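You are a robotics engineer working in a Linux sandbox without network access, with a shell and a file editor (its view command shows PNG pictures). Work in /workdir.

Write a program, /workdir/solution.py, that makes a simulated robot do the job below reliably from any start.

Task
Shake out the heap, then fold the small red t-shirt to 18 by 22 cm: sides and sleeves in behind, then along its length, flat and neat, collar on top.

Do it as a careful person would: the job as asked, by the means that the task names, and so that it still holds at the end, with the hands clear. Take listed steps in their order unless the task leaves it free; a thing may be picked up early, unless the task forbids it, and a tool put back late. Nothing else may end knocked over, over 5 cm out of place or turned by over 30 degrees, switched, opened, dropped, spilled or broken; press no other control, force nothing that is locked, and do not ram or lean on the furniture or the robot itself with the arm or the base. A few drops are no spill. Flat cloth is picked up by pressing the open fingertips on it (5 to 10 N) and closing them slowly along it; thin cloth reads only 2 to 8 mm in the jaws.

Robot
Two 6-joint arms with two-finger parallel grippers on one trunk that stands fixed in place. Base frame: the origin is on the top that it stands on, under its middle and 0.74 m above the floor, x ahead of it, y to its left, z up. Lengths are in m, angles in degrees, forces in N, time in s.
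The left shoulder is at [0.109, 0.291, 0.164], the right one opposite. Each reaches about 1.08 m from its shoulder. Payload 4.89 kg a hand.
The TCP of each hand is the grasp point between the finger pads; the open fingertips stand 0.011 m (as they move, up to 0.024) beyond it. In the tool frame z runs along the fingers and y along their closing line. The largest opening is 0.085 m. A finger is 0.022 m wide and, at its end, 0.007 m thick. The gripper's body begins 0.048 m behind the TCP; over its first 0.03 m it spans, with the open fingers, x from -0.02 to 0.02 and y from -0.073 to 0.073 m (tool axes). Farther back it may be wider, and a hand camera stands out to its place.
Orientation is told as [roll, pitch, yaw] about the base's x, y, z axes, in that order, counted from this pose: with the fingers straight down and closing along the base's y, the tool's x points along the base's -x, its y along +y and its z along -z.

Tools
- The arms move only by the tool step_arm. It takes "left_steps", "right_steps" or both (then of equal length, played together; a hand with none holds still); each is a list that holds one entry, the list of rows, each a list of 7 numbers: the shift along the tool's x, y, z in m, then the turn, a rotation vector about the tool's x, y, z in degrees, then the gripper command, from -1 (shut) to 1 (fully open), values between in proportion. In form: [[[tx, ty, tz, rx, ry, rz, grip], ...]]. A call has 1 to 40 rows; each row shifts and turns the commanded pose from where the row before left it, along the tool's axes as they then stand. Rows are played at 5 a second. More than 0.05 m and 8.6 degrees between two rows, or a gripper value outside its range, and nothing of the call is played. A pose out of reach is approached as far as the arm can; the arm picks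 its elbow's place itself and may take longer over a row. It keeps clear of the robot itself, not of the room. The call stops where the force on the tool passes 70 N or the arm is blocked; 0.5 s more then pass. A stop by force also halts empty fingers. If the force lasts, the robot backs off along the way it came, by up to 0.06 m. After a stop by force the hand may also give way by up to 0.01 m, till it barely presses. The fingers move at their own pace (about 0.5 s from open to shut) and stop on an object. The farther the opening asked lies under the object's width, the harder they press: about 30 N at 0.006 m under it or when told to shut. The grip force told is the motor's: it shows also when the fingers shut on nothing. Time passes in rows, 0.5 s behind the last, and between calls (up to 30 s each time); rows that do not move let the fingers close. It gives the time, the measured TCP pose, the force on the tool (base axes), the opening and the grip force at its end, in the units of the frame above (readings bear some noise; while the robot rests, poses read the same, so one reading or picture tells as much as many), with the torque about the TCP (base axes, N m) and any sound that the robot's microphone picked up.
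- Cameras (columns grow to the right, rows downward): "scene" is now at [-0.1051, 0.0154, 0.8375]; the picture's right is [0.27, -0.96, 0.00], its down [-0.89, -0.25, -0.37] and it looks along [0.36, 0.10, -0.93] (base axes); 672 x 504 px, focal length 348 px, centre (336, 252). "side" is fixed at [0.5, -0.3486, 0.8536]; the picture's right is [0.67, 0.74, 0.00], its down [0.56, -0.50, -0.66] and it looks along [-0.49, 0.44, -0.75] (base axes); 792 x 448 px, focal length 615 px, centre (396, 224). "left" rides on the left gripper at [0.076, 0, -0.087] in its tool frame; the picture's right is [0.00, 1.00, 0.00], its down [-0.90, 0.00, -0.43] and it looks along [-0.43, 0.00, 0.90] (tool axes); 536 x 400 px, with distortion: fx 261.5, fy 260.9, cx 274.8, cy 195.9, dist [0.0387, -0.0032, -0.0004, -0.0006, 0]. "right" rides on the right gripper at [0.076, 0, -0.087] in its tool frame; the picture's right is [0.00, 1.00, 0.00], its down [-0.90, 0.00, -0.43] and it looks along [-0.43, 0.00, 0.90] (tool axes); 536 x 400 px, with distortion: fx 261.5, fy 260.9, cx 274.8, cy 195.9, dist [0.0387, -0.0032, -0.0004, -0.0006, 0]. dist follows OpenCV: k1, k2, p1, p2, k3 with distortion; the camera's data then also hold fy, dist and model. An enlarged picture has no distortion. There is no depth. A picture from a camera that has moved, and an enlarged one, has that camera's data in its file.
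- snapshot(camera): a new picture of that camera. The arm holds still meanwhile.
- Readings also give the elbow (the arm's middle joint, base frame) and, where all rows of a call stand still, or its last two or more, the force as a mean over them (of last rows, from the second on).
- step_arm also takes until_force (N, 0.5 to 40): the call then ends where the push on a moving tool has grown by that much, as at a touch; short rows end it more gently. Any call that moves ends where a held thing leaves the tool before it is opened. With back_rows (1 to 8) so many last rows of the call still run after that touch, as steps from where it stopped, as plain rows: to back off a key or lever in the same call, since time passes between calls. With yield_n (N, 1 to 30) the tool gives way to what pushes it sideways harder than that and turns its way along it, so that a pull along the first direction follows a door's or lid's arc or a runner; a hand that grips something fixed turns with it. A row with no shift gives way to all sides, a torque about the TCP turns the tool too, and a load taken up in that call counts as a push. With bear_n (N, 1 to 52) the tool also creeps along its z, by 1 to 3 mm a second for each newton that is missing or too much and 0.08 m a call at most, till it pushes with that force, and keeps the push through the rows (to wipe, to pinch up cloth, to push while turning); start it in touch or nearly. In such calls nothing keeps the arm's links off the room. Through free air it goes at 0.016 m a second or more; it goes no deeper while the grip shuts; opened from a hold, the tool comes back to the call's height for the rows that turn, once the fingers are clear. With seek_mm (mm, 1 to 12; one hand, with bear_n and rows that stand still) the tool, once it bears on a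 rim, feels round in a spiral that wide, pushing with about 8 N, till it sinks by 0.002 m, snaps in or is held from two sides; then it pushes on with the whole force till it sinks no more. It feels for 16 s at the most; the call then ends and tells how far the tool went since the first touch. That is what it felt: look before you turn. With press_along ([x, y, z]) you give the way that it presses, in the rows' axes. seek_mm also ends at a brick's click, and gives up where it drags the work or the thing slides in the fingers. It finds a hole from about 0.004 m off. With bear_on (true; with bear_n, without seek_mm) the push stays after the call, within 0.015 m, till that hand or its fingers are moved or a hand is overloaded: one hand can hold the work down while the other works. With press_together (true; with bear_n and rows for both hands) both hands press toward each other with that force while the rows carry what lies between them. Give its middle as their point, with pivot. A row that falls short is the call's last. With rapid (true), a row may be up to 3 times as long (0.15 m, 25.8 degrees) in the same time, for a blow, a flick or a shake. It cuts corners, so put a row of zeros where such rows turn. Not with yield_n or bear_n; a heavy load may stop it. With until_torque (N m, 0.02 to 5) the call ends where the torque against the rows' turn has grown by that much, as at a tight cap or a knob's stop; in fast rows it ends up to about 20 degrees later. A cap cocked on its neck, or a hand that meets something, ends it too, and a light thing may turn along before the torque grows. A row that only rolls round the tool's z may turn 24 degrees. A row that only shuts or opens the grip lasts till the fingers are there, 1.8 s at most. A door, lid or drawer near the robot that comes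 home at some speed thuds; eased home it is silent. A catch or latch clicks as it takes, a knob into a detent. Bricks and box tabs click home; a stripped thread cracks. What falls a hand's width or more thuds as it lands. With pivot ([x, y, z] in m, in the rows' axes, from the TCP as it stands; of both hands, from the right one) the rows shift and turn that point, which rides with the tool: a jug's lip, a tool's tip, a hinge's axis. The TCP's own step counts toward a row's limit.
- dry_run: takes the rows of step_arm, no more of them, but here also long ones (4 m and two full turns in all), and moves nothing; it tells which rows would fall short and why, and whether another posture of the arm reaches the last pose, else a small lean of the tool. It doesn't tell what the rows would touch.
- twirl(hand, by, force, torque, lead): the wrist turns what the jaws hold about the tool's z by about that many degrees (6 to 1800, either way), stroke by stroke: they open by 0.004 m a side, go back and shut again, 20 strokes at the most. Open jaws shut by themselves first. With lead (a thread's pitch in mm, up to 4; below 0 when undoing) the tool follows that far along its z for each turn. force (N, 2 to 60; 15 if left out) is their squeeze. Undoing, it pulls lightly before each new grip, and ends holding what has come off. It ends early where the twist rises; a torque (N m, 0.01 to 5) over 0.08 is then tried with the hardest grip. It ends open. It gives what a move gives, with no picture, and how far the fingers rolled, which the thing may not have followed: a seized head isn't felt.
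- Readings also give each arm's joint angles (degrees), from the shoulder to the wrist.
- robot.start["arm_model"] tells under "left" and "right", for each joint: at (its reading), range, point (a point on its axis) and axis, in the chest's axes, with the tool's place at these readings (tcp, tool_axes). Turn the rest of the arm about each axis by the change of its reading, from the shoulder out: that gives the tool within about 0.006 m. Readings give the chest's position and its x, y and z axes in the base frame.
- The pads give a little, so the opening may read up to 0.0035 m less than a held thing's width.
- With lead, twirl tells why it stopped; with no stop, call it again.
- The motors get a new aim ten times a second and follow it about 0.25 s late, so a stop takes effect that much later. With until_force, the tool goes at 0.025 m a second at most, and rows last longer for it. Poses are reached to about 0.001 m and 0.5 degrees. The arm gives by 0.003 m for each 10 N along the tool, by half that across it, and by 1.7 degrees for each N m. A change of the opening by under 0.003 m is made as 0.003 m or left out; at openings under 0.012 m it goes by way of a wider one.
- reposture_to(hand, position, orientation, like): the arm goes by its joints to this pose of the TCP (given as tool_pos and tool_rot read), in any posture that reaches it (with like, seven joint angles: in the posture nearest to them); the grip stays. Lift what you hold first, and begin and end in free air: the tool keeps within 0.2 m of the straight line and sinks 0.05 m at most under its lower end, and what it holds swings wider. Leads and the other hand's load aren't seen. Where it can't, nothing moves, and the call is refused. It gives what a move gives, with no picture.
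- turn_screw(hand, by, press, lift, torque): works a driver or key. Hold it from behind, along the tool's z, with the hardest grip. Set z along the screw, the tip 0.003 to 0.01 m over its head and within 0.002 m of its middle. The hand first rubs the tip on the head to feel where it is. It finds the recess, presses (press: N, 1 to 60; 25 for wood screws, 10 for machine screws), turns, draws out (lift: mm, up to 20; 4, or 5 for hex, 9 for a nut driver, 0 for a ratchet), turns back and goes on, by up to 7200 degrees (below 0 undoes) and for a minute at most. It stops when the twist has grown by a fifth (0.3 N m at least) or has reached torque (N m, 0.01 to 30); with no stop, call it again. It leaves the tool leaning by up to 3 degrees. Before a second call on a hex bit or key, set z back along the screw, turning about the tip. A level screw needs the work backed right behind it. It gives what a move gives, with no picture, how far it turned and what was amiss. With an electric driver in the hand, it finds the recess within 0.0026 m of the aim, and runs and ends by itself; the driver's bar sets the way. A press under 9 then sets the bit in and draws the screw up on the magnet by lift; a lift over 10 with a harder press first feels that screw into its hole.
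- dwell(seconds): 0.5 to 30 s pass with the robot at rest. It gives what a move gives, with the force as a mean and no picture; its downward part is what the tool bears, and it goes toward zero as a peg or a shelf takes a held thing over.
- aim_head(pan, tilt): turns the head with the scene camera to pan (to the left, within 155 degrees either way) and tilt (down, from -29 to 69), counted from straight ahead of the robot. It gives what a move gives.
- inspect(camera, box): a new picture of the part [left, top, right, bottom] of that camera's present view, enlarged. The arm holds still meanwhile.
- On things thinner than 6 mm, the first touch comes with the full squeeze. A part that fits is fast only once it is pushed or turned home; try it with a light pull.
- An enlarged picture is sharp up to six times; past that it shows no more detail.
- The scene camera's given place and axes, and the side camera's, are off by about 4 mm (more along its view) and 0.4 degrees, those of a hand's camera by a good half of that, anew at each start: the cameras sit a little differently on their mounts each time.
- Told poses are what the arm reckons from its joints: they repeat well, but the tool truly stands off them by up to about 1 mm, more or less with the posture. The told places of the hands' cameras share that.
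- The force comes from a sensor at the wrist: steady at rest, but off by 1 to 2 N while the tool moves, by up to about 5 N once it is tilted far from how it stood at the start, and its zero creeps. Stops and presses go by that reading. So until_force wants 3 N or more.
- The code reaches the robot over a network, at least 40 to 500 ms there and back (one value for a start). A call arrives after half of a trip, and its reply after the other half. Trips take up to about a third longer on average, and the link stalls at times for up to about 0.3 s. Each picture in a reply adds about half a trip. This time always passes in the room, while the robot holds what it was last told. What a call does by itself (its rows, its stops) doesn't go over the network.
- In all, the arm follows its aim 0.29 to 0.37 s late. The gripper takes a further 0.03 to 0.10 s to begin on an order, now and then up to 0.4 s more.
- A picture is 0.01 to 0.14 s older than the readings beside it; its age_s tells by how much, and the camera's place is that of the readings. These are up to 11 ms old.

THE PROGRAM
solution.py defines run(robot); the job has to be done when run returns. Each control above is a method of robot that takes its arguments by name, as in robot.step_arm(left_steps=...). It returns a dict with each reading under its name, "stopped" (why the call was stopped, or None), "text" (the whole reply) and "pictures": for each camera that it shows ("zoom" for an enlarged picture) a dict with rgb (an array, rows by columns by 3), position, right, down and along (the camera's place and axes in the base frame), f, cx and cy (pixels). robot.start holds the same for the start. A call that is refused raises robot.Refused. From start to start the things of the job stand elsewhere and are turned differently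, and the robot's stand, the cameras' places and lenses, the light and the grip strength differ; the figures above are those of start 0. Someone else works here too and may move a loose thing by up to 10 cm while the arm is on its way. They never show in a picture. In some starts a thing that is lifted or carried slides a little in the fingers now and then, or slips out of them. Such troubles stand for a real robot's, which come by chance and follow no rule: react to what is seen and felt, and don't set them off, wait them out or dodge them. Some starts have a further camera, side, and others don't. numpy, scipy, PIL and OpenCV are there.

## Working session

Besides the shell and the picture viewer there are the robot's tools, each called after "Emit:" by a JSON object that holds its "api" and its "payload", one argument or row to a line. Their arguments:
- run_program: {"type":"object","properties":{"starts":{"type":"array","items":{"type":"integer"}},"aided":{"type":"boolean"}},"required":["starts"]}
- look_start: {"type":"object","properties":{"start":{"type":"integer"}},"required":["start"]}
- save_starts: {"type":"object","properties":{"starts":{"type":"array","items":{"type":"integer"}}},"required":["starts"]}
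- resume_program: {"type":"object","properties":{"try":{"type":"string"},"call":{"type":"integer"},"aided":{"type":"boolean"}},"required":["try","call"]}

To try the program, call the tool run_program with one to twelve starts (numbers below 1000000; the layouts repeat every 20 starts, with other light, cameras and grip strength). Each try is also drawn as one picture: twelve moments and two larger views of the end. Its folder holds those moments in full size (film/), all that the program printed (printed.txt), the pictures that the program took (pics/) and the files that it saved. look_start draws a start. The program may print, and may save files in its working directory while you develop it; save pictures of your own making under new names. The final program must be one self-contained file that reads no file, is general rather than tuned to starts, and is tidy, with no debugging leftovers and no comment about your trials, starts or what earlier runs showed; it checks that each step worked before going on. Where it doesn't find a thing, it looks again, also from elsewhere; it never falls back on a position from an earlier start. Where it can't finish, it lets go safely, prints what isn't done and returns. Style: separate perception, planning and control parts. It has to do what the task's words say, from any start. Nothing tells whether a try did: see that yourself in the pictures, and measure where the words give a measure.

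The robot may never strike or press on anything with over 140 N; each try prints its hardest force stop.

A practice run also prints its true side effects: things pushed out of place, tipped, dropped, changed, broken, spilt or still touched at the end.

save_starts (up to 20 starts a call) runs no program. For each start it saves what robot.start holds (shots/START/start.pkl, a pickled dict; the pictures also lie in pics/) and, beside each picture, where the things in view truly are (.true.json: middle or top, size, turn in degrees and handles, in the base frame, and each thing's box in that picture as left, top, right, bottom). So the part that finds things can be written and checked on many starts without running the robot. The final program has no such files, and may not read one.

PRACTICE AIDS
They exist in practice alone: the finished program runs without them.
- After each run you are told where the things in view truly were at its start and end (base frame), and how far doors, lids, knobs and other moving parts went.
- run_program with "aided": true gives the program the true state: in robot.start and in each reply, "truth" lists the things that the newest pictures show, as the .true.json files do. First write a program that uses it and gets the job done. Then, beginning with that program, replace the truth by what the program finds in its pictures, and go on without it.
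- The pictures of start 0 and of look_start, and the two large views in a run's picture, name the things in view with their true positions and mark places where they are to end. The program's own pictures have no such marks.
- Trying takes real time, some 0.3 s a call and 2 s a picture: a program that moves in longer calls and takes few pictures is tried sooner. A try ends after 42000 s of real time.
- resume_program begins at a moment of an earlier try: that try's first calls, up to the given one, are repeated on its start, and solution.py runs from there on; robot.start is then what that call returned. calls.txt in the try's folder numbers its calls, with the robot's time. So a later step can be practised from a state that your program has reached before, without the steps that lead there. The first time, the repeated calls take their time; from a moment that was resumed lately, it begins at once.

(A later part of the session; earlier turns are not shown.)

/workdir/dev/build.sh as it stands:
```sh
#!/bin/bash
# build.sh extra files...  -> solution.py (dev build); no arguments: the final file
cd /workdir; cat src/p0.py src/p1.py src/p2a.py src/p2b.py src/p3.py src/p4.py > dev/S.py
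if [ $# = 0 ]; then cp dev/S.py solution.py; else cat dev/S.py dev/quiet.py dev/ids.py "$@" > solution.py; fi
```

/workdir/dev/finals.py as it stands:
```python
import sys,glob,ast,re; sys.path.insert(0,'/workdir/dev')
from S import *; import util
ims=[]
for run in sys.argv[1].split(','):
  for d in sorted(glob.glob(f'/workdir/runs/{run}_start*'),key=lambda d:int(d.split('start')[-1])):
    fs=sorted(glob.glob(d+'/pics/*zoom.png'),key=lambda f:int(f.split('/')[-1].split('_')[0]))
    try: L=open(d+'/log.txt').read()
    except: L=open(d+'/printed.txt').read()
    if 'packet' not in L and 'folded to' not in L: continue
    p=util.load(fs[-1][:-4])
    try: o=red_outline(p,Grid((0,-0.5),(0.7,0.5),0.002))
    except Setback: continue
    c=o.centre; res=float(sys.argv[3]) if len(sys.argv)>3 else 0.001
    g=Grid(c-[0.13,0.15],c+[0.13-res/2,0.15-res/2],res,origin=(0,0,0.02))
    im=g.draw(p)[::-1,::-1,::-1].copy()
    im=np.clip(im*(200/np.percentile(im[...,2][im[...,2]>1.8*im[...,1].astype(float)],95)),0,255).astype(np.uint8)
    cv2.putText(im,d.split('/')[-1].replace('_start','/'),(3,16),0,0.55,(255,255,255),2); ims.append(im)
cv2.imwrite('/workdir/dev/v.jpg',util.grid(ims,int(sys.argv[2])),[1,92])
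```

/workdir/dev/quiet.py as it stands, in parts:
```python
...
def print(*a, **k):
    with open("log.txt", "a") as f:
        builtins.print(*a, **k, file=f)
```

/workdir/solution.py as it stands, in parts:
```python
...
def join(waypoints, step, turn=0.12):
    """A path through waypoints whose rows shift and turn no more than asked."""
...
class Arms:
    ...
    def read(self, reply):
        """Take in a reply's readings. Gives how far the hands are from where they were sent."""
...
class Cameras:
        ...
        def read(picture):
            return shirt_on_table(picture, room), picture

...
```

Emit:
{"api": "run_program", "payload": {
  "starts": [200,201,202,203,204,205,206,207,208,209,210,211]
}}

```text
start 200: the program ran to its end; ended at 211 s after 90 calls; force stops 0; side effects: none; picture: runs/038_start200/film.png
truly, at the start (base frame, m): small red t-shirt middle [0.188, 0.07, 0.032], its own corners (two of the hem, then the upper outer ends) [[0.109, 0.066, 0.001], [0.181, 0.075, 0.001], [0.237, -0.028, 0.001], [0.133, 0.147, 0.001]], the middle of its top edge [0.272, 0.048, 0.005], 20% lying open; welcome sign middle [0.567, -0.114, 0.025], turned -90.0 degrees; ironing basket middle [0.41, -0.398, 0.045], turned -1.0 degrees
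truly, at the end (base frame, m): small red t-shirt middle [0.31, -0.062, 0.011], its own corners (two of the hem, then the upper outer ends) [[0.323, -0.171, 0.01], [0.281, -0.178, 0.016], [0.356, -0.058, 0.015], [0.322, -0.095, 0.005]], the middle of its top edge [0.303, -0.159, 0.009], 28% lying open; ironing basket middle [0.41, -0.398, 0.045], turned -1.0 degrees; welcome sign middle [0.567, -0.114, 0.025], turned -90.0 degrees
The shirt is folded to 17.6 by 21.8 cm

start 201: the program ran to its end; ended at 254 s after 107 calls; force stops 0; side effects: none; picture: runs/038_start201/film.png
truly, at the start (base frame, m): small red t-shirt middle [0.232, 0.052, 0.032], its own corners (two of the hem, then the upper outer ends) [[0.311, 0.056, 0.001], [0.239, 0.047, 0.001], [0.183, 0.15, 0.001], [0.287, -0.025, 0.001]], the middle of its top edge [0.148, 0.074, 0.005], 20% lying open; welcome sign middle [0.617, -0.114, 0.025], turned -90.0 degrees; ironing basket middle [0.473, -0.413, 0.045], turned 2.0 degrees
truly, at the end (base frame, m): small red t-shirt middle [0.339, -0.057, 0.011], its own corners (two of the hem, then the upper outer ends) [[0.357, -0.177, 0.009], [0.318, -0.177, 0.018], [0.334, -0.037, 0.018], [0.332, -0.058, 0.009]], the middle of its top edge [0.328, -0.143, 0.008], 28% lying open; ironing basket middle [0.473, -0.413, 0.045], turned 2.0 degrees; welcome sign middle [0.617, -0.114, 0.025], turned -90.0 degrees
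The shirt is folded to 17.2 by 22.2 cm

start 202: the program ran to its end; ended at 196 s after 84 calls; force stops 0; side effects: none; picture: runs/038_start202/film.png
truly, at the start (base frame, m): small red t-shirt middle [0.238, 0.07, 0.032], its own corners (two of the hem, then the upper outer ends) [[0.159, 0.066, 0.001], [0.231, 0.075, 0.001], [0.287, -0.028, 0.001], [0.183, 0.147, 0.001]], the middle of its top edge [0.322, 0.048, 0.005], 20% lying open; welcome sign middle [0.617, -0.114, 0.025], turned -90.0 degrees
truly, at the end (base frame, m): small red t-shirt middle [0.366, -0.065, 0.012], its own corners (two of the hem, then the upper outer ends) [[0.381, -0.172, 0.021], [0.342, -0.176, 0.018], [0.422, -0.078, 0.014], [0.387, -0.012, 0.011]], the middle of its top edge [0.372, -0.162, 0.011], 27% lying open; ironing basket middle [0.455, -0.409, 0.045], turned 0.0 degrees; welcome sign middle [0.617, -0.114, 0.025], turned -90.0 degrees
The shirt is folded to 17.4 by 21.8 cm

start 203: the program ran to its end; ended at 265 s after 107 calls; force stops 0; side effects: none; picture: runs/038_start203/film.png
truly, at the start (base frame, m): small red t-shirt middle [0.232, 0.052, 0.032], its own corners (two of the hem, then the upper outer ends) [[0.311, 0.056, 0.001], [0.239, 0.047, 0.001], [0.183, 0.15, 0.001], [0.287, -0.025, 0.001]], the middle of its top edge [0.148, 0.074, 0.005], 20% lying open; welcome sign middle [0.617, -0.114, 0.025], turned -90.0 degrees
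truly, at the end (base frame, m): small red t-shirt middle [0.367, -0.072, 0.012], its own corners (two of the hem, then the upper outer ends) [[0.388, -0.186, 0.015], [0.339, -0.185, 0.016], [0.425, -0.087, 0.022], [0.403, -0.015, 0.013]], the middle of its top edge [0.365, -0.169, 0.022], 27% lying open; ironing basket middle [0.517, -0.411, 0.045], turned 0.0 degrees; welcome sign middle [0.617, -0.114, 0.025], turned -90.0 degrees
The shirt is folded to 17.7 by 21.6 cm

start 204: the program ran to its end; ended at 215 s after 98 calls; force stops 0; side effects: none; picture: runs/038_start204/film.png
truly, at the start (base frame, m): small red t-shirt middle [0.238, 0.07, 0.032], its own corners (two of the hem, then the upper outer ends) [[0.159, 0.066, 0.001], [0.231, 0.075, 0.001], [0.287, -0.028, 0.001], [0.183, 0.147, 0.001]], the middle of its top edge [0.322, 0.048, 0.005], 20% lying open; welcome sign middle [0.617, -0.114, 0.025], turned -90.0 degrees; ironing basket middle [0.507, -0.414, 0.045], turned -1.0 degrees
truly, at the end (base frame, m): small red t-shirt middle [0.36, -0.06, 0.012], its own corners (two of the hem, then the upper outer ends) [[0.377, -0.178, 0.017], [0.329, -0.172, 0.018], [0.41, -0.062, 0.018], [0.418, -0.025, 0.009]], the middle of its top edge [0.363, -0.155, 0.015], 28% lying open; ironing basket middle [0.507, -0.414, 0.045], turned -1.0 degrees; welcome sign middle [0.617, -0.114, 0.025], turned -90.0 degrees
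The shirt is folded to 17.7 by 22.2 cm

start 205: the program ran to its end; ended at 284 s after 108 calls; force stops 0; side effects: none; picture: runs/038_start205/film.png
truly, at the start (base frame, m): small red t-shirt middle [0.232, 0.052, 0.032], its own corners (two of the hem, then the upper outer ends) [[0.311, 0.056, 0.001], [0.239, 0.047, 0.001], [0.183, 0.15, 0.001], [0.287, -0.025, 0.001]], the middle of its top edge [0.148, 0.074, 0.005], 20% lying open; welcome sign middle [0.617, -0.114, 0.025], turned -90.0 degrees; ironing basket middle [0.517, -0.411, 0.045], turned 0.0 degrees
truly, at the end (base frame, m): small red t-shirt middle [0.36, -0.074, 0.012], its own corners (two of the hem, then the upper outer ends) [[0.383, -0.196, 0.017], [0.327, -0.198, 0.011], [0.401, -0.067, 0.02], [0.365, -0.026, 0.009]], the middle of its top edge [0.345, -0.162, 0.007], 27% lying open; ironing basket middle [0.517, -0.411, 0.045], turned 0.0 degrees; welcome sign middle [0.617, -0.114, 0.025], turned -90.0 degrees
The shirt is folded to 18.2 by 21.9 cm

start 206: the program ran to its end; ended at 261 s after 107 calls; force stops 0; side effects: none; picture: runs/038_start206/film.png
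truly, at the start (base frame, m): small red t-shirt middle [0.182, 0.052, 0.032], its own corners (two of the hem, then the upper outer ends) [[0.261, 0.056, 0.001], [0.189, 0.047, 0.001], [0.133, 0.15, 0.001], [0.237, -0.025, 0.001]], the middle of its top edge [0.098, 0.074, 0.005], 20% lying open; welcome sign middle [0.567, -0.114, 0.025], turned -90.0 degrees
truly, at the end (base frame, m): small red t-shirt middle [0.313, -0.07, 0.011], its own corners (two of the hem, then the upper outer ends) [[0.352, -0.183, 0.025], [0.293, -0.185, 0.014], [0.368, -0.069, 0.013], [0.321, -0.086, 0.005]], the middle of its top edge [0.322, -0.164, 0.006], 28% lying open; ironing basket middle [0.472, -0.401, 0.045], turned 1.0 degrees; welcome sign middle [0.567, -0.114, 0.025], turned -90.0 degrees
The shirt is folded to 17.8 by 21.6 cm

start 207: the program ran to its end; ended at 243 s after 91 calls; force stops 0; side effects: none; picture: runs/038_start207/film.png
truly, at the start (base frame, m): small red t-shirt middle [0.238, 0.07, 0.032], its own corners (two of the hem, then the upper outer ends) [[0.159, 0.066, 0.001], [0.231, 0.075, 0.001], [0.287, -0.028, 0.001], [0.183, 0.147, 0.001]], the middle of its top edge [0.322, 0.048, 0.005], 20% lying open; welcome sign middle [0.617, -0.114, 0.025], turned -90.0 degrees; ironing basket middle [0.523, -0.416, 0.045], turned -1.0 degrees
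truly, at the end (base frame, m): small red t-shirt middle [0.355, -0.078, 0.012], its own corners (two of the hem, then the upper outer ends) [[0.388, -0.198, 0.015], [0.327, -0.191, 0.013], [0.394, -0.083, 0.024], [0.388, -0.019, 0.019]], the middle of its top edge [0.356, -0.177, 0.009], 28% lying open; ironing basket middle [0.523, -0.416, 0.045], turned -1.0 degrees; welcome sign middle [0.617, -0.114, 0.025], turned -90.0 degrees
The shirt is folded to 18.5 by 22.1 cm

start 208: the program ran to its end; ended at 199 s after 83 calls; force stops 0; side effects: none; picture: runs/038_start208/film.png
truly, at the start (base frame, m): small red t-shirt middle [0.188, 0.07, 0.032], its own corners (two of the hem, then the upper outer ends) [[0.109, 0.066, 0.001], [0.181, 0.075, 0.001], [0.237, -0.028, 0.001], [0.133, 0.147, 0.001]], the middle of its top edge [0.272, 0.048, 0.005], 20% lying open; welcome sign middle [0.567, -0.114, 0.025], turned -90.0 degrees
truly, at the end (base frame, m): small red t-shirt middle [0.292, -0.084, 0.011], its own corners (two of the hem, then the upper outer ends) [[0.313, -0.203, 0.016], [0.264, -0.194, 0.009], [0.338, -0.072, 0.02], [0.317, -0.074, 0.012]], the middle of its top edge [0.288, -0.175, 0.006], 29% lying open; ironing basket middle [0.467, -0.411, 0.045], turned 0.0 degrees; welcome sign middle [0.567, -0.114, 0.025], turned -90.0 degrees
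The shirt is folded to 18.4 by 22.3 cm

start 209: the program ran to its end; ended at 256 s after 99 calls; force stops 0; side effects: none; picture: runs/038_start209/film.png
truly, at the start (base frame, m): small red t-shirt middle [0.232, 0.052, 0.032], its own corners (two of the hem, then the upper outer ends) [[0.311, 0.056, 0.001], [0.239, 0.047, 0.001], [0.183, 0.15, 0.001], [0.287, -0.025, 0.001]], the middle of its top edge [0.148, 0.074, 0.005], 20% lying open; welcome sign middle [0.617, -0.114, 0.025], turned -90.0 degrees; ironing basket middle [0.517, -0.411, 0.045], turned 0.0 degrees
truly, at the end (base frame, m): small red t-shirt middle [0.351, -0.068, 0.011], its own corners (two of the hem, then the upper outer ends) [[0.391, -0.188, 0.015], [0.331, -0.185, 0.014], [0.401, -0.069, 0.018], [0.39, -0.05, 0.009]], the middle of its top edge [0.353, -0.158, 0.006], 28% lying open; ironing basket middle [0.517, -0.411, 0.045], turned 0.0 degrees; welcome sign middle [0.617, -0.114, 0.025], turned -90.0 degrees
The shirt is folded to 17.8 by 22.3 cm

start 210: the program ran to its end; ended at 236 s after 91 calls; force stops 0; side effects: none; picture: runs/038_start210/film.png
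truly, at the start (base frame, m): small red t-shirt middle [0.288, 0.07, 0.032], its own corners (two of the hem, then the upper outer ends) [[0.209, 0.066, 0.001], [0.281, 0.075, 0.001], [0.337, -0.028, 0.001], [0.233, 0.147, 0.001]], the middle of its top edge [0.372, 0.048, 0.005], 20% lying open; welcome sign middle [0.667, -0.114, 0.025], turned -90.0 degrees; ironing basket middle [0.567, -0.411, 0.045], turned 0.0 degrees
truly, at the end (base frame, m): small red t-shirt middle [0.369, -0.071, 0.011], its own corners (two of the hem, then the upper outer ends) [[0.398, -0.196, 0.016], [0.353, -0.197, 0.013], [0.42, -0.06, 0.015], [0.39, -0.044, 0.005]], the middle of its top edge [0.362, -0.157, 0.012], 29% lying open; ironing basket middle [0.567, -0.411, 0.045], turned 0.0 degrees; welcome sign middle [0.667, -0.114, 0.025], turned -90.0 degrees
The shirt is folded to 18.2 by 23.1 cm

start 211: the program ran to its end; ended at 251 s after 108 calls; force stops 0; side effects: none; picture: runs/038_start211/film.png
truly, at the start (base frame, m): small red t-shirt middle [0.232, 0.052, 0.032], its own corners (two of the hem, then the upper outer ends) [[0.311, 0.056, 0.001], [0.239, 0.047, 0.001], [0.183, 0.15, 0.001], [0.287, -0.025, 0.001]], the middle of its top edge [0.148, 0.074, 0.005], 20% lying open; welcome sign middle [0.617, -0.114, 0.025], turned -90.0 degrees; ironing basket middle [0.512, -0.404, 0.045], turned -1.0 degrees
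truly, at the end (base frame, m): small red t-shirt middle [0.347, -0.043, 0.012], its own corners (two of the hem, then the upper outer ends) [[0.357, -0.169, 0.017], [0.321, -0.164, 0.016], [0.394, -0.037, 0.017], [0.379, 0.012, 0.012]], the middle of its top edge [0.348, -0.132, 0.016], 28% lying open; ironing basket middle [0.512, -0.404, 0.045], turned -1.0 degrees; welcome sign middle [0.617, -0.114, 0.025], turned -90.0 degrees
The shirt is folded to 17.6 by 22.3 cm
```

```bash
cd /workdir; python dev/finals.py 038 4 0.0006; dev/build.sh; python dev/t_collar2.py 038 | head -1
```

```text
1 [('038/200', 0.0397), ('038/205', 0.0399), ('038/204', 0.0399), ('038/201', 0.0415), ('038/203', 0.0415), ('038/209', 0.0422), ('038/202', 0.0431), ('038/210', 0.0437), ('038/211', 0.0441)]
```

View /workdir/dev/v.jpg

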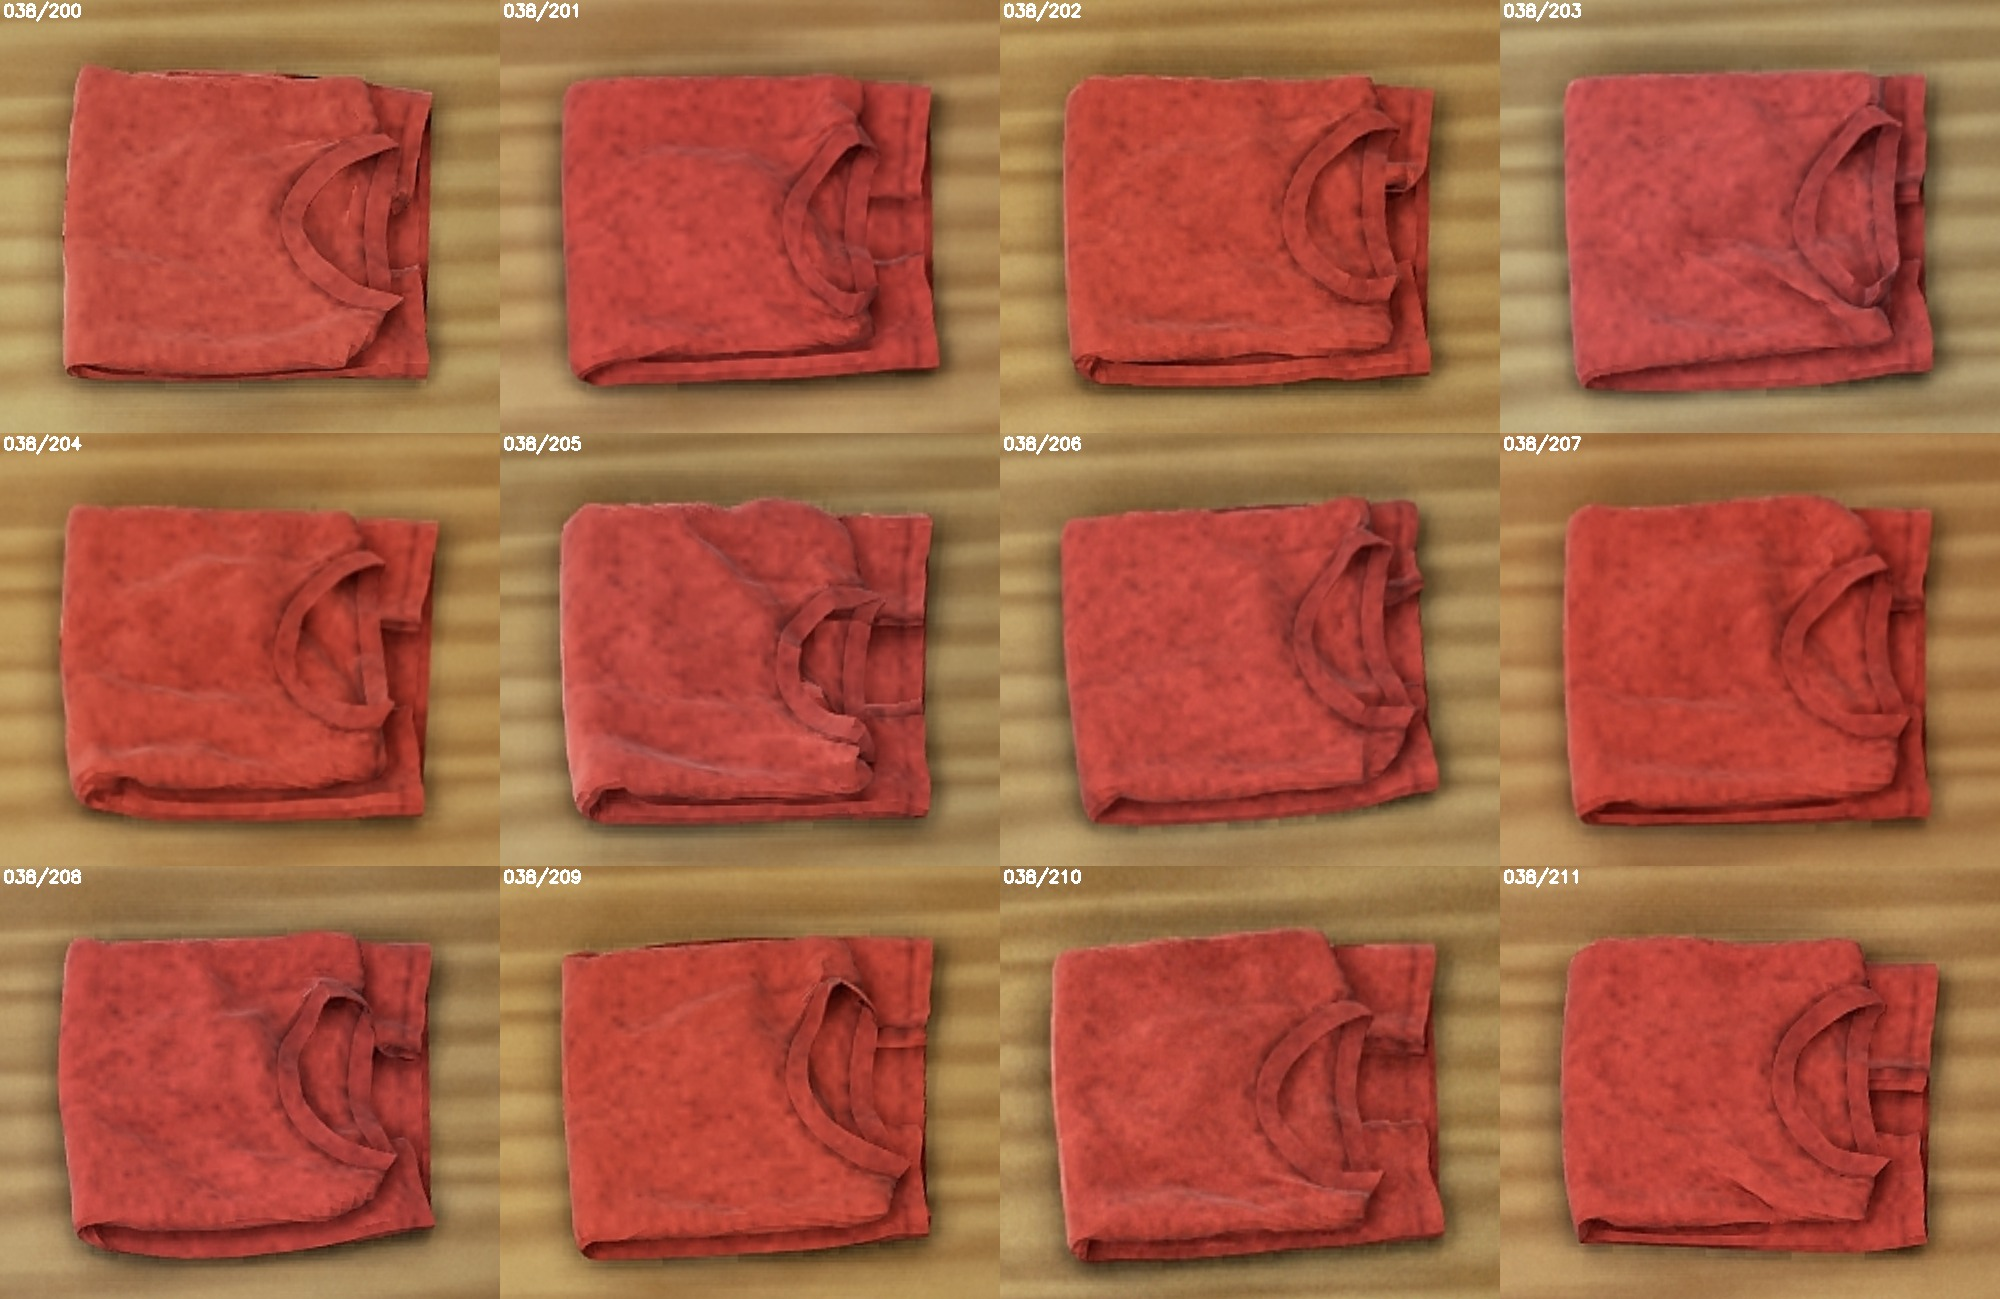

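Emit:
{"api": "run_program", "payload": {
  "starts": [212,213,214,215,216,217,218,219,220,226,228,234]
}}

```text
start 212: the program ran to its end; ended at 289 s after 124 calls; force stops 0; side effects: none; picture: runs/039_start212/film.png
truly, at the start (base frame, m): small red t-shirt middle [0.238, 0.07, 0.032], its own corners (two of the hem, then the upper outer ends) [[0.159, 0.066, 0.001], [0.231, 0.075, 0.001], [0.287, -0.028, 0.001], [0.183, 0.147, 0.001]], the middle of its top edge [0.322, 0.048, 0.005], 20% lying open; welcome sign middle [0.617, -0.114, 0.025], turned -90.0 degrees
truly, at the end (base frame, m): small red t-shirt middle [0.378, -0.045, 0.011], its own corners (two of the hem, then the upper outer ends) [[0.39, -0.161, 0.014], [0.346, -0.159, 0.018], [0.435, -0.056, 0.015], [0.417, -0.033, 0.009]], the middle of its top edge [0.364, -0.133, 0.006], 27% lying open; ironing basket middle [0.51, -0.402, 0.045], turned -1.0 degrees; welcome sign middle [0.617, -0.114, 0.025], turned -90.0 degrees
Trying again: a hand has pinched too little cloth
Trying again: a hand has pinched too little cloth
The shirt is folded to 16.9 by 22.3 cm

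start 213: the program ran to its end; ended at 197 s after 91 calls; force stops 0; side effects: none; picture: runs/039_start213/film.png
truly, at the start (base frame, m): small red t-shirt middle [0.188, 0.07, 0.032], its own corners (two of the hem, then the upper outer ends) [[0.109, 0.066, 0.001], [0.181, 0.075, 0.001], [0.237, -0.028, 0.001], [0.133, 0.147, 0.001]], the middle of its top edge [0.272, 0.048, 0.005], 20% lying open; welcome sign middle [0.567, -0.114, 0.025], turned -90.0 degrees
truly, at the end (base frame, m): small red t-shirt middle [0.31, -0.077, 0.012], its own corners (two of the hem, then the upper outer ends) [[0.329, -0.188, 0.013], [0.277, -0.189, 0.015], [0.33, -0.049, 0.014], [0.279, -0.087, 0.009]], the middle of its top edge [0.309, -0.177, 0.009], 26% lying open; ironing basket middle [0.467, -0.411, 0.045], turned 0.0 degrees; welcome sign middle [0.567, -0.114, 0.025], turned -90.0 degrees
The shirt is folded to 17.4 by 21.1 cm

start 214: the program ran to its end; ended at 267 s after 107 calls; force stops 0; side effects: none; picture: runs/039_start214/film.png
truly, at the start (base frame, m): small red t-shirt middle [0.182, 0.002, 0.032], its own corners (two of the hem, then the upper outer ends) [[0.261, 0.006, 0.001], [0.189, -0.003, 0.001], [0.133, 0.1, 0.001], [0.237, -0.075, 0.001]], the middle of its top edge [0.098, 0.024, 0.005], 20% lying open; welcome sign middle [0.567, -0.164, 0.025], turned -90.0 degrees; ironing basket middle [0.425, -0.457, 0.045], turned -3.0 degrees
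truly, at the end (base frame, m): small red t-shirt middle [0.327, -0.078, 0.013], its own corners (two of the hem, then the upper outer ends) [[0.34, -0.181, 0.017], [0.309, -0.176, 0.013], [0.378, -0.078, 0.021], [0.361, -0.05, 0.012]], the middle of its top edge [0.317, -0.175, 0.014], 26% lying open; ironing basket middle [0.425, -0.457, 0.045], turned -3.0 degrees; welcome sign middle [0.567, -0.164, 0.025], turned -90.0 degrees
The shirt is folded to 16.6 by 21.4 cm

start 215: the program ran to its end; ended at 210 s after 83 calls; force stops 0; side effects: none; picture: runs/039_start215/film.png
truly, at the start (base frame, m): small red t-shirt middle [0.238, 0.07, 0.032], its own corners (two of the hem, then the upper outer ends) [[0.159, 0.066, 0.001], [0.231, 0.075, 0.001], [0.287, -0.028, 0.001], [0.183, 0.147, 0.001]], the middle of its top edge [0.322, 0.048, 0.005], 20% lying open; welcome sign middle [0.617, -0.114, 0.025], turned -90.0 degrees
truly, at the end (base frame, m): small red t-shirt middle [0.354, -0.07, 0.011], its own corners (two of the hem, then the upper outer ends) [[0.365, -0.187, 0.015], [0.313, -0.191, 0.016], [0.393, -0.042, 0.012], [0.372, -0.081, 0.008]], the middle of its top edge [0.342, -0.163, 0.008], 29% lying open; ironing basket middle [0.517, -0.405, 0.045], turned -1.0 degrees; welcome sign middle [0.617, -0.114, 0.025], turned -90.0 degrees
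The shirt is folded to 18.4 by 22.4 cm

start 216: the program ran to its end; ended at 232 s after 91 calls; force stops 0; side effects: none; picture: runs/039_start216/film.png
truly, at the start (base frame, m): small red t-shirt middle [0.238, 0.07, 0.032], its own corners (two of the hem, then the upper outer ends) [[0.159, 0.066, 0.001], [0.231, 0.075, 0.001], [0.287, -0.028, 0.001], [0.183, 0.147, 0.001]], the middle of its top edge [0.322, 0.048, 0.005], 20% lying open; welcome sign middle [0.617, -0.114, 0.025], turned -90.0 degrees
truly, at the end (base frame, m): small red t-shirt middle [0.35, -0.082, 0.011], its own corners (two of the hem, then the upper outer ends) [[0.38, -0.206, 0.011], [0.317, -0.2, 0.012], [0.386, -0.075, 0.015], [0.379, -0.057, 0.005]], the middle of its top edge [0.356, -0.176, 0.014], 29% lying open; ironing basket middle [0.516, -0.41, 0.045], turned 2.0 degrees; welcome sign middle [0.617, -0.114, 0.025], turned -90.0 degrees
The shirt is folded to 18.0 by 22.4 cm

start 217: the program ran to its end; ended at 264 s after 107 calls; force stops 0; side effects: none; picture: runs/039_start217/film.png
truly, at the start (base frame, m): small red t-shirt middle [0.232, 0.052, 0.032], its own corners (two of the hem, then the upper outer ends) [[0.311, 0.056, 0.001], [0.239, 0.047, 0.001], [0.183, 0.15, 0.001], [0.287, -0.025, 0.001]], the middle of its top edge [0.148, 0.074, 0.005], 20% lying open; welcome sign middle [0.617, -0.114, 0.025], turned -90.0 degrees; ironing basket middle [0.515, -0.411, 0.045], turned 0.0 degrees
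truly, at the end (base frame, m): small red t-shirt middle [0.365, -0.077, 0.011], its own corners (two of the hem, then the upper outer ends) [[0.393, -0.19, 0.011], [0.331, -0.192, 0.016], [0.418, -0.056, 0.018], [0.341, -0.088, 0.006]], the middle of its top edge [0.352, -0.17, 0.006], 28% lying open; ironing basket middle [0.515, -0.411, 0.045], turned 0.0 degrees; welcome sign middle [0.617, -0.114, 0.025], turned -90.0 degrees
The shirt is folded to 18.4 by 21.9 cm

start 218: the program ran to its end; ended at 217 s after 92 calls; force stops 0; side effects: none; picture: runs/039_start218/film.png
truly, at the start (base frame, m): small red t-shirt middle [0.238, 0.07, 0.032], its own corners (two of the hem, then the upper outer ends) [[0.159, 0.066, 0.001], [0.231, 0.075, 0.001], [0.287, -0.028, 0.001], [0.183, 0.147, 0.001]], the middle of its top edge [0.322, 0.048, 0.005], 20% lying open; welcome sign middle [0.617, -0.114, 0.025], turned -90.0 degrees; ironing basket middle [0.475, -0.403, 0.045], turned -2.0 degrees
truly, at the end (base frame, m): small red t-shirt middle [0.369, -0.072, 0.012], its own corners (two of the hem, then the upper outer ends) [[0.387, -0.194, 0.015], [0.345, -0.189, 0.021], [0.411, -0.067, 0.024], [0.375, -0.02, 0.011]], the middle of its top edge [0.357, -0.164, 0.009], 26% lying open; ironing basket middle [0.475, -0.403, 0.045], turned -2.0 degrees; welcome sign middle [0.617, -0.114, 0.025], turned -90.0 degrees
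The shirt is folded to 17.3 by 22.3 cm

start 219: the program ran to its end; ended at 245 s after 99 calls; force stops 0; side effects: none; picture: runs/039_start219/film.png
truly, at the start (base frame, m): small red t-shirt middle [0.182, 0.002, 0.032], its own corners (two of the hem, then the upper outer ends) [[0.261, 0.006, 0.001], [0.189, -0.003, 0.001], [0.133, 0.1, 0.001], [0.237, -0.075, 0.001]], the middle of its top edge [0.098, 0.024, 0.005], 20% lying open; welcome sign middle [0.567, -0.164, 0.025], turned -90.0 degrees; ironing basket middle [0.451, -0.457, 0.045], turned 1.0 degrees
truly, at the end (base frame, m): small red t-shirt middle [0.31, -0.063, 0.011], its own corners (two of the hem, then the upper outer ends) [[0.337, -0.185, 0.016], [0.279, -0.178, 0.008], [0.364, -0.055, 0.018], [0.3, -0.043, 0.011]], the middle of its top edge [0.319, -0.138, 0.008], 28% lying open; ironing basket middle [0.451, -0.457, 0.045], turned 1.0 degrees; welcome sign middle [0.567, -0.164, 0.025], turned -90.0 degrees
The shirt is folded to 17.9 by 22.2 cm

start 220: the program ran to its end; ended at 290 s after 115 calls; force stops 0; side effects: none; picture: runs/039_start220/film.png
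truly, at the start (base frame, m): small red t-shirt middle [0.188, 0.07, 0.032], its own corners (two of the hem, then the upper outer ends) [[0.109, 0.066, 0.001], [0.181, 0.075, 0.001], [0.237, -0.028, 0.001], [0.133, 0.147, 0.001]], the middle of its top edge [0.272, 0.048, 0.005], 20% lying open; welcome sign middle [0.567, -0.114, 0.025], turned -90.0 degrees
truly, at the end (base frame, m): small red t-shirt middle [0.297, -0.059, 0.012], its own corners (two of the hem, then the upper outer ends) [[0.329, -0.181, 0.016], [0.279, -0.182, 0.017], [0.239, -0.07, 0.015], [0.327, -0.021, 0.016]], the middle of its top edge [0.303, -0.14, 0.01], 28% lying open; ironing basket middle [0.41, -0.398, 0.045], turned -1.0 degrees; welcome sign middle [0.567, -0.114, 0.025], turned -90.0 degrees
The shirt is folded to 17.2 by 22.3 cm

start 226: the program ran to its end; ended at 246 s after 107 calls; force stops 0; side effects: none; picture: runs/039_start226/film.png
truly, at the start (base frame, m): small red t-shirt middle [0.182, 0.052, 0.032], its own corners (two of the hem, then the upper outer ends) [[0.261, 0.056, 0.001], [0.189, 0.047, 0.001], [0.133, 0.15, 0.001], [0.237, -0.025, 0.001]], the middle of its top edge [0.098, 0.074, 0.005], 20% lying open; welcome sign middle [0.567, -0.114, 0.025], turned -90.0 degrees
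truly, at the end (base frame, m): small red t-shirt middle [0.323, -0.056, 0.012], its own corners (two of the hem, then the upper outer ends) [[0.358, -0.178, 0.021], [0.302, -0.178, 0.015], [0.373, -0.038, 0.02], [0.335, 0.006, 0.006]], the middle of its top edge [0.312, -0.143, 0.007], 28% lying open; ironing basket middle [0.472, -0.401, 0.045], turned 1.0 degrees; welcome sign middle [0.567, -0.114, 0.025], turned -90.0 degrees
The shirt is folded to 17.7 by 22.1 cm

start 228: the program ran to its end; ended at 216 s after 91 calls; force stops 0; side effects: none; picture: runs/039_start228/film.png
truly, at the start (base frame, m): small red t-shirt middle [0.188, 0.07, 0.032], its own corners (two of the hem, then the upper outer ends) [[0.109, 0.066, 0.001], [0.181, 0.075, 0.001], [0.237, -0.028, 0.001], [0.133, 0.147, 0.001]], the middle of its top edge [0.272, 0.048, 0.005], 20% lying open; welcome sign middle [0.567, -0.114, 0.025], turned -90.0 degrees
truly, at the end (base frame, m): small red t-shirt middle [0.268, -0.079, 0.011], its own corners (two of the hem, then the upper outer ends) [[0.306, -0.205, 0.014], [0.23, -0.198, 0.014], [0.225, -0.046, 0.013], [0.304, -0.045, 0.008]], the middle of its top edge [0.275, -0.167, 0.015], 30% lying open; ironing basket middle [0.467, -0.411, 0.045], turned 0.0 degrees; welcome sign middle [0.567, -0.114, 0.025], turned -90.0 degrees
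The shirt is folded to 18.0 by 22.3 cm

start 234: the program ran to its end; ended at 260 s after 107 calls; force stops 0; side effects: none; picture: runs/039_start234/film.png
truly, at the start (base frame, m): small red t-shirt middle [0.182, 0.002, 0.032], its own corners (two of the hem, then the upper outer ends) [[0.261, 0.006, 0.001], [0.189, -0.003, 0.001], [0.133, 0.1, 0.001], [0.237, -0.075, 0.001]], the middle of its top edge [0.098, 0.024, 0.005], 20% lying open; welcome sign middle [0.567, -0.164, 0.025], turned -90.0 degrees; ironing basket middle [0.425, -0.457, 0.045], turned -3.0 degrees
truly, at the end (base frame, m): small red t-shirt middle [0.274, -0.047, 0.012], its own corners (two of the hem, then the upper outer ends) [[0.288, -0.168, 0.015], [0.263, -0.174, 0.012], [0.236, -0.018, 0.017], [0.274, -0.018, 0.009]], the middle of its top edge [0.274, -0.126, 0.014], 26% lying open; ironing basket middle [0.425, -0.457, 0.045], turned -3.0 degrees; welcome sign middle [0.567, -0.164, 0.025], turned -90.0 degrees
The shirt is folded to 17.0 by 22.5 cm
```

```bash
cd /workdir; cmp solution.py dev/clean_038.py && cmp solution.py runs/039_start212/solution.py && echo same; python dev/finals.py 039 4 0.0006; python - <<'EOF'
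import glob,re
for d in sorted(glob.glob('/workdir/runs/03[89]_start*')):
    c=''.join({'step_arm':'s','snapshot':'p','inspect':'|','aim_head':'h'}.get(l.split()[3],'?') for l in open(d+'/calls.txt') if len(l.split())>3)
    print(d.split('/')[-1],[len(x) for x in re.findall(r'pp(s+)',c)])
EOF
```

```text
same
038_start200 [7, 7, 10, 10, 16]
038_start201 [7, 7, 7, 4, 10, 10, 10]
038_start202 [7, 7, 10, 10, 10]
038_start203 [7, 7, 7, 4, 10, 10, 10]
038_start204 [7, 7, 4, 10, 10, 16]
038_start205 [7, 7, 7, 4, 10, 10, 10]
038_start206 [7, 7, 7, 4, 10, 10, 10]
038_start207 [7, 7, 4, 10, 10, 10]
038_start208 [7, 7, 10, 10, 10]
038_start209 [7, 7, 7, 10, 10, 10]
038_start210 [7, 7, 4, 10, 10, 10]
038_start211 [7, 7, 7, 4, 10, 10, 10]
039_start212 [7, 7, 4, 10, 10, 12, 12, 10]
039_start213 [7, 7, 4, 10, 10, 10]
039_start214 [7, 7, 7, 4, 10, 10, 10]
039_start215 [7, 7, 10, 10, 10]
039_start216 [7, 7, 4, 10, 10, 10]
039_start217 [7, 7, 7, 4, 10, 10, 10]
039_start218 [7, 7, 4, 10, 10, 10]
039_start219 [7, 7, 7, 10, 10, 10]
039_start220 [7, 7, 4, 7, 4, 10, 10, 10]
039_start226 [7, 7, 7, 4, 10, 10, 10]
039_start228 [7, 7, 4, 10, 10, 10]
039_start234 [7, 7, 7, 4, 10, 10, 10]
```

View /workdir/dev/v.jpg

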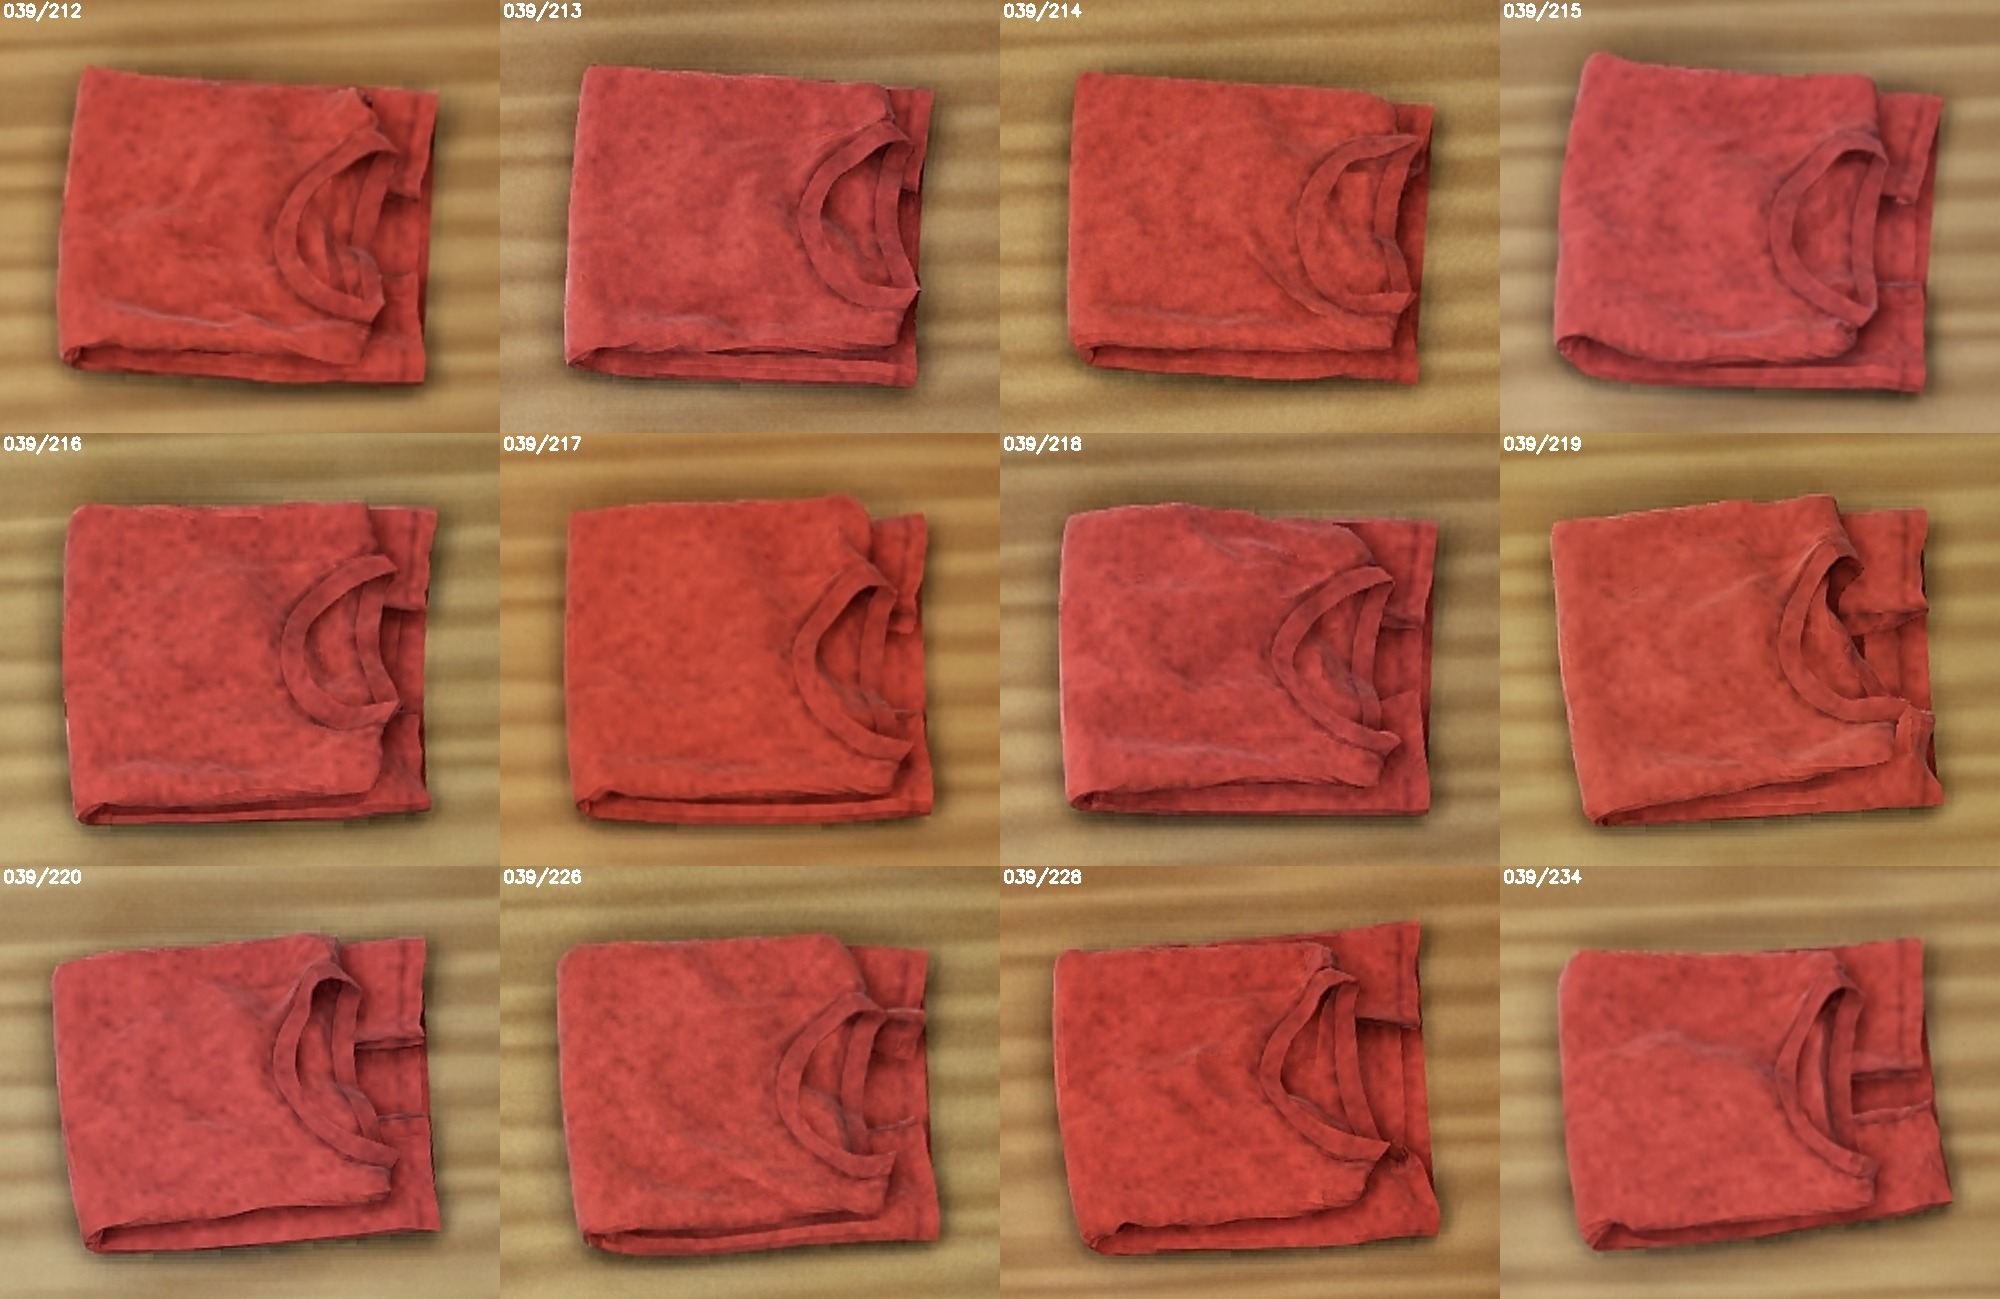

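```bash
cd /workdir && wc -l solution.py; grep -n "open(\|truth\|pickle\|imwrite\|DBG\|dev:\|TODO" solution.py | grep -v "def reopen\|\.reopen("; grep -n "print(" solution.py; grep -n "^\s*#" solution.py | grep -v -- "-----" | cut -c1-150; python - <<'EOF'
import ast,re
s=open('/workdir/solution.py').read(); t=ast.parse(s)
names={n.name for n in ast.walk(t) if isinstance(n,(ast.FunctionDef,ast.ClassDef))}|{n.id for b in t.body if isinstance(b,ast.Assign) for x in b.targets for n in ast.walk(x) if isinstance(n,ast.Name)}
print('unused:',[n for n in names if len(re.findall(r'\b'+n+r'\b',s))<2 and n not in('run','__init__')])
EOF
grep -h "folded to" runs/03[89]_start*/printed.txt | awk '{w=$6;l=$8; if(NR==1||w<a)a=w; if(w>b)b=w; if(NR==1||l<c)c=l; if(l>d)d=l} END{print NR,a,b,c,d}'; python -c "
import cv2; i=cv2.imread('/workdir/runs/039_start212/film.png'); s=1500/i.shape[1]; cv2.imwrite('/workdir/dev/v.jpg',cv2.resize(i,None,fx=s,fy=s,interpolation=cv2.INTER_AREA),[1,88])"
```

```text
1272 solution.py
1183:                print("Trying again:", setback)
1220:                print("Trying again:", setback)
1234:            print("Not patted flat all over:", setback)
1247:        print("The shirt is folded to", size)
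1262:        print("Nothing is done:", setback)
1268:            print("Setback:", setback)
1272:    print("Not done:", ", ".join(job.left_to_do))
55:# Perception
157:        # A thing's lit parts look like the table, so all that lies behind a dark part counts as taken.
356:# Planning: the arms' shape and clear paths
474:    # A tight pose that the arms are in already only has to be left.
511:# Planning: where to grip
514:# closing: the heading of the jaws' line; goal: where the hand is to bring this place, if that is planned.
522:# A fold's edge comes to lie this far inside the line that the hands swing over.
524:# Where the tip of a flat sleeve lies: up from the hem, and out from the middle.
627:# Planning: moves with the cloth
859:# Control
884:        # The told orientation is truer than a reading under load, unless the hand was stopped.
1027:# The job
1036:# Seen aslant, the packet's height adds about this much to its width and its length.
unused: []
24 16.6 18.5 21.1 23.1
```

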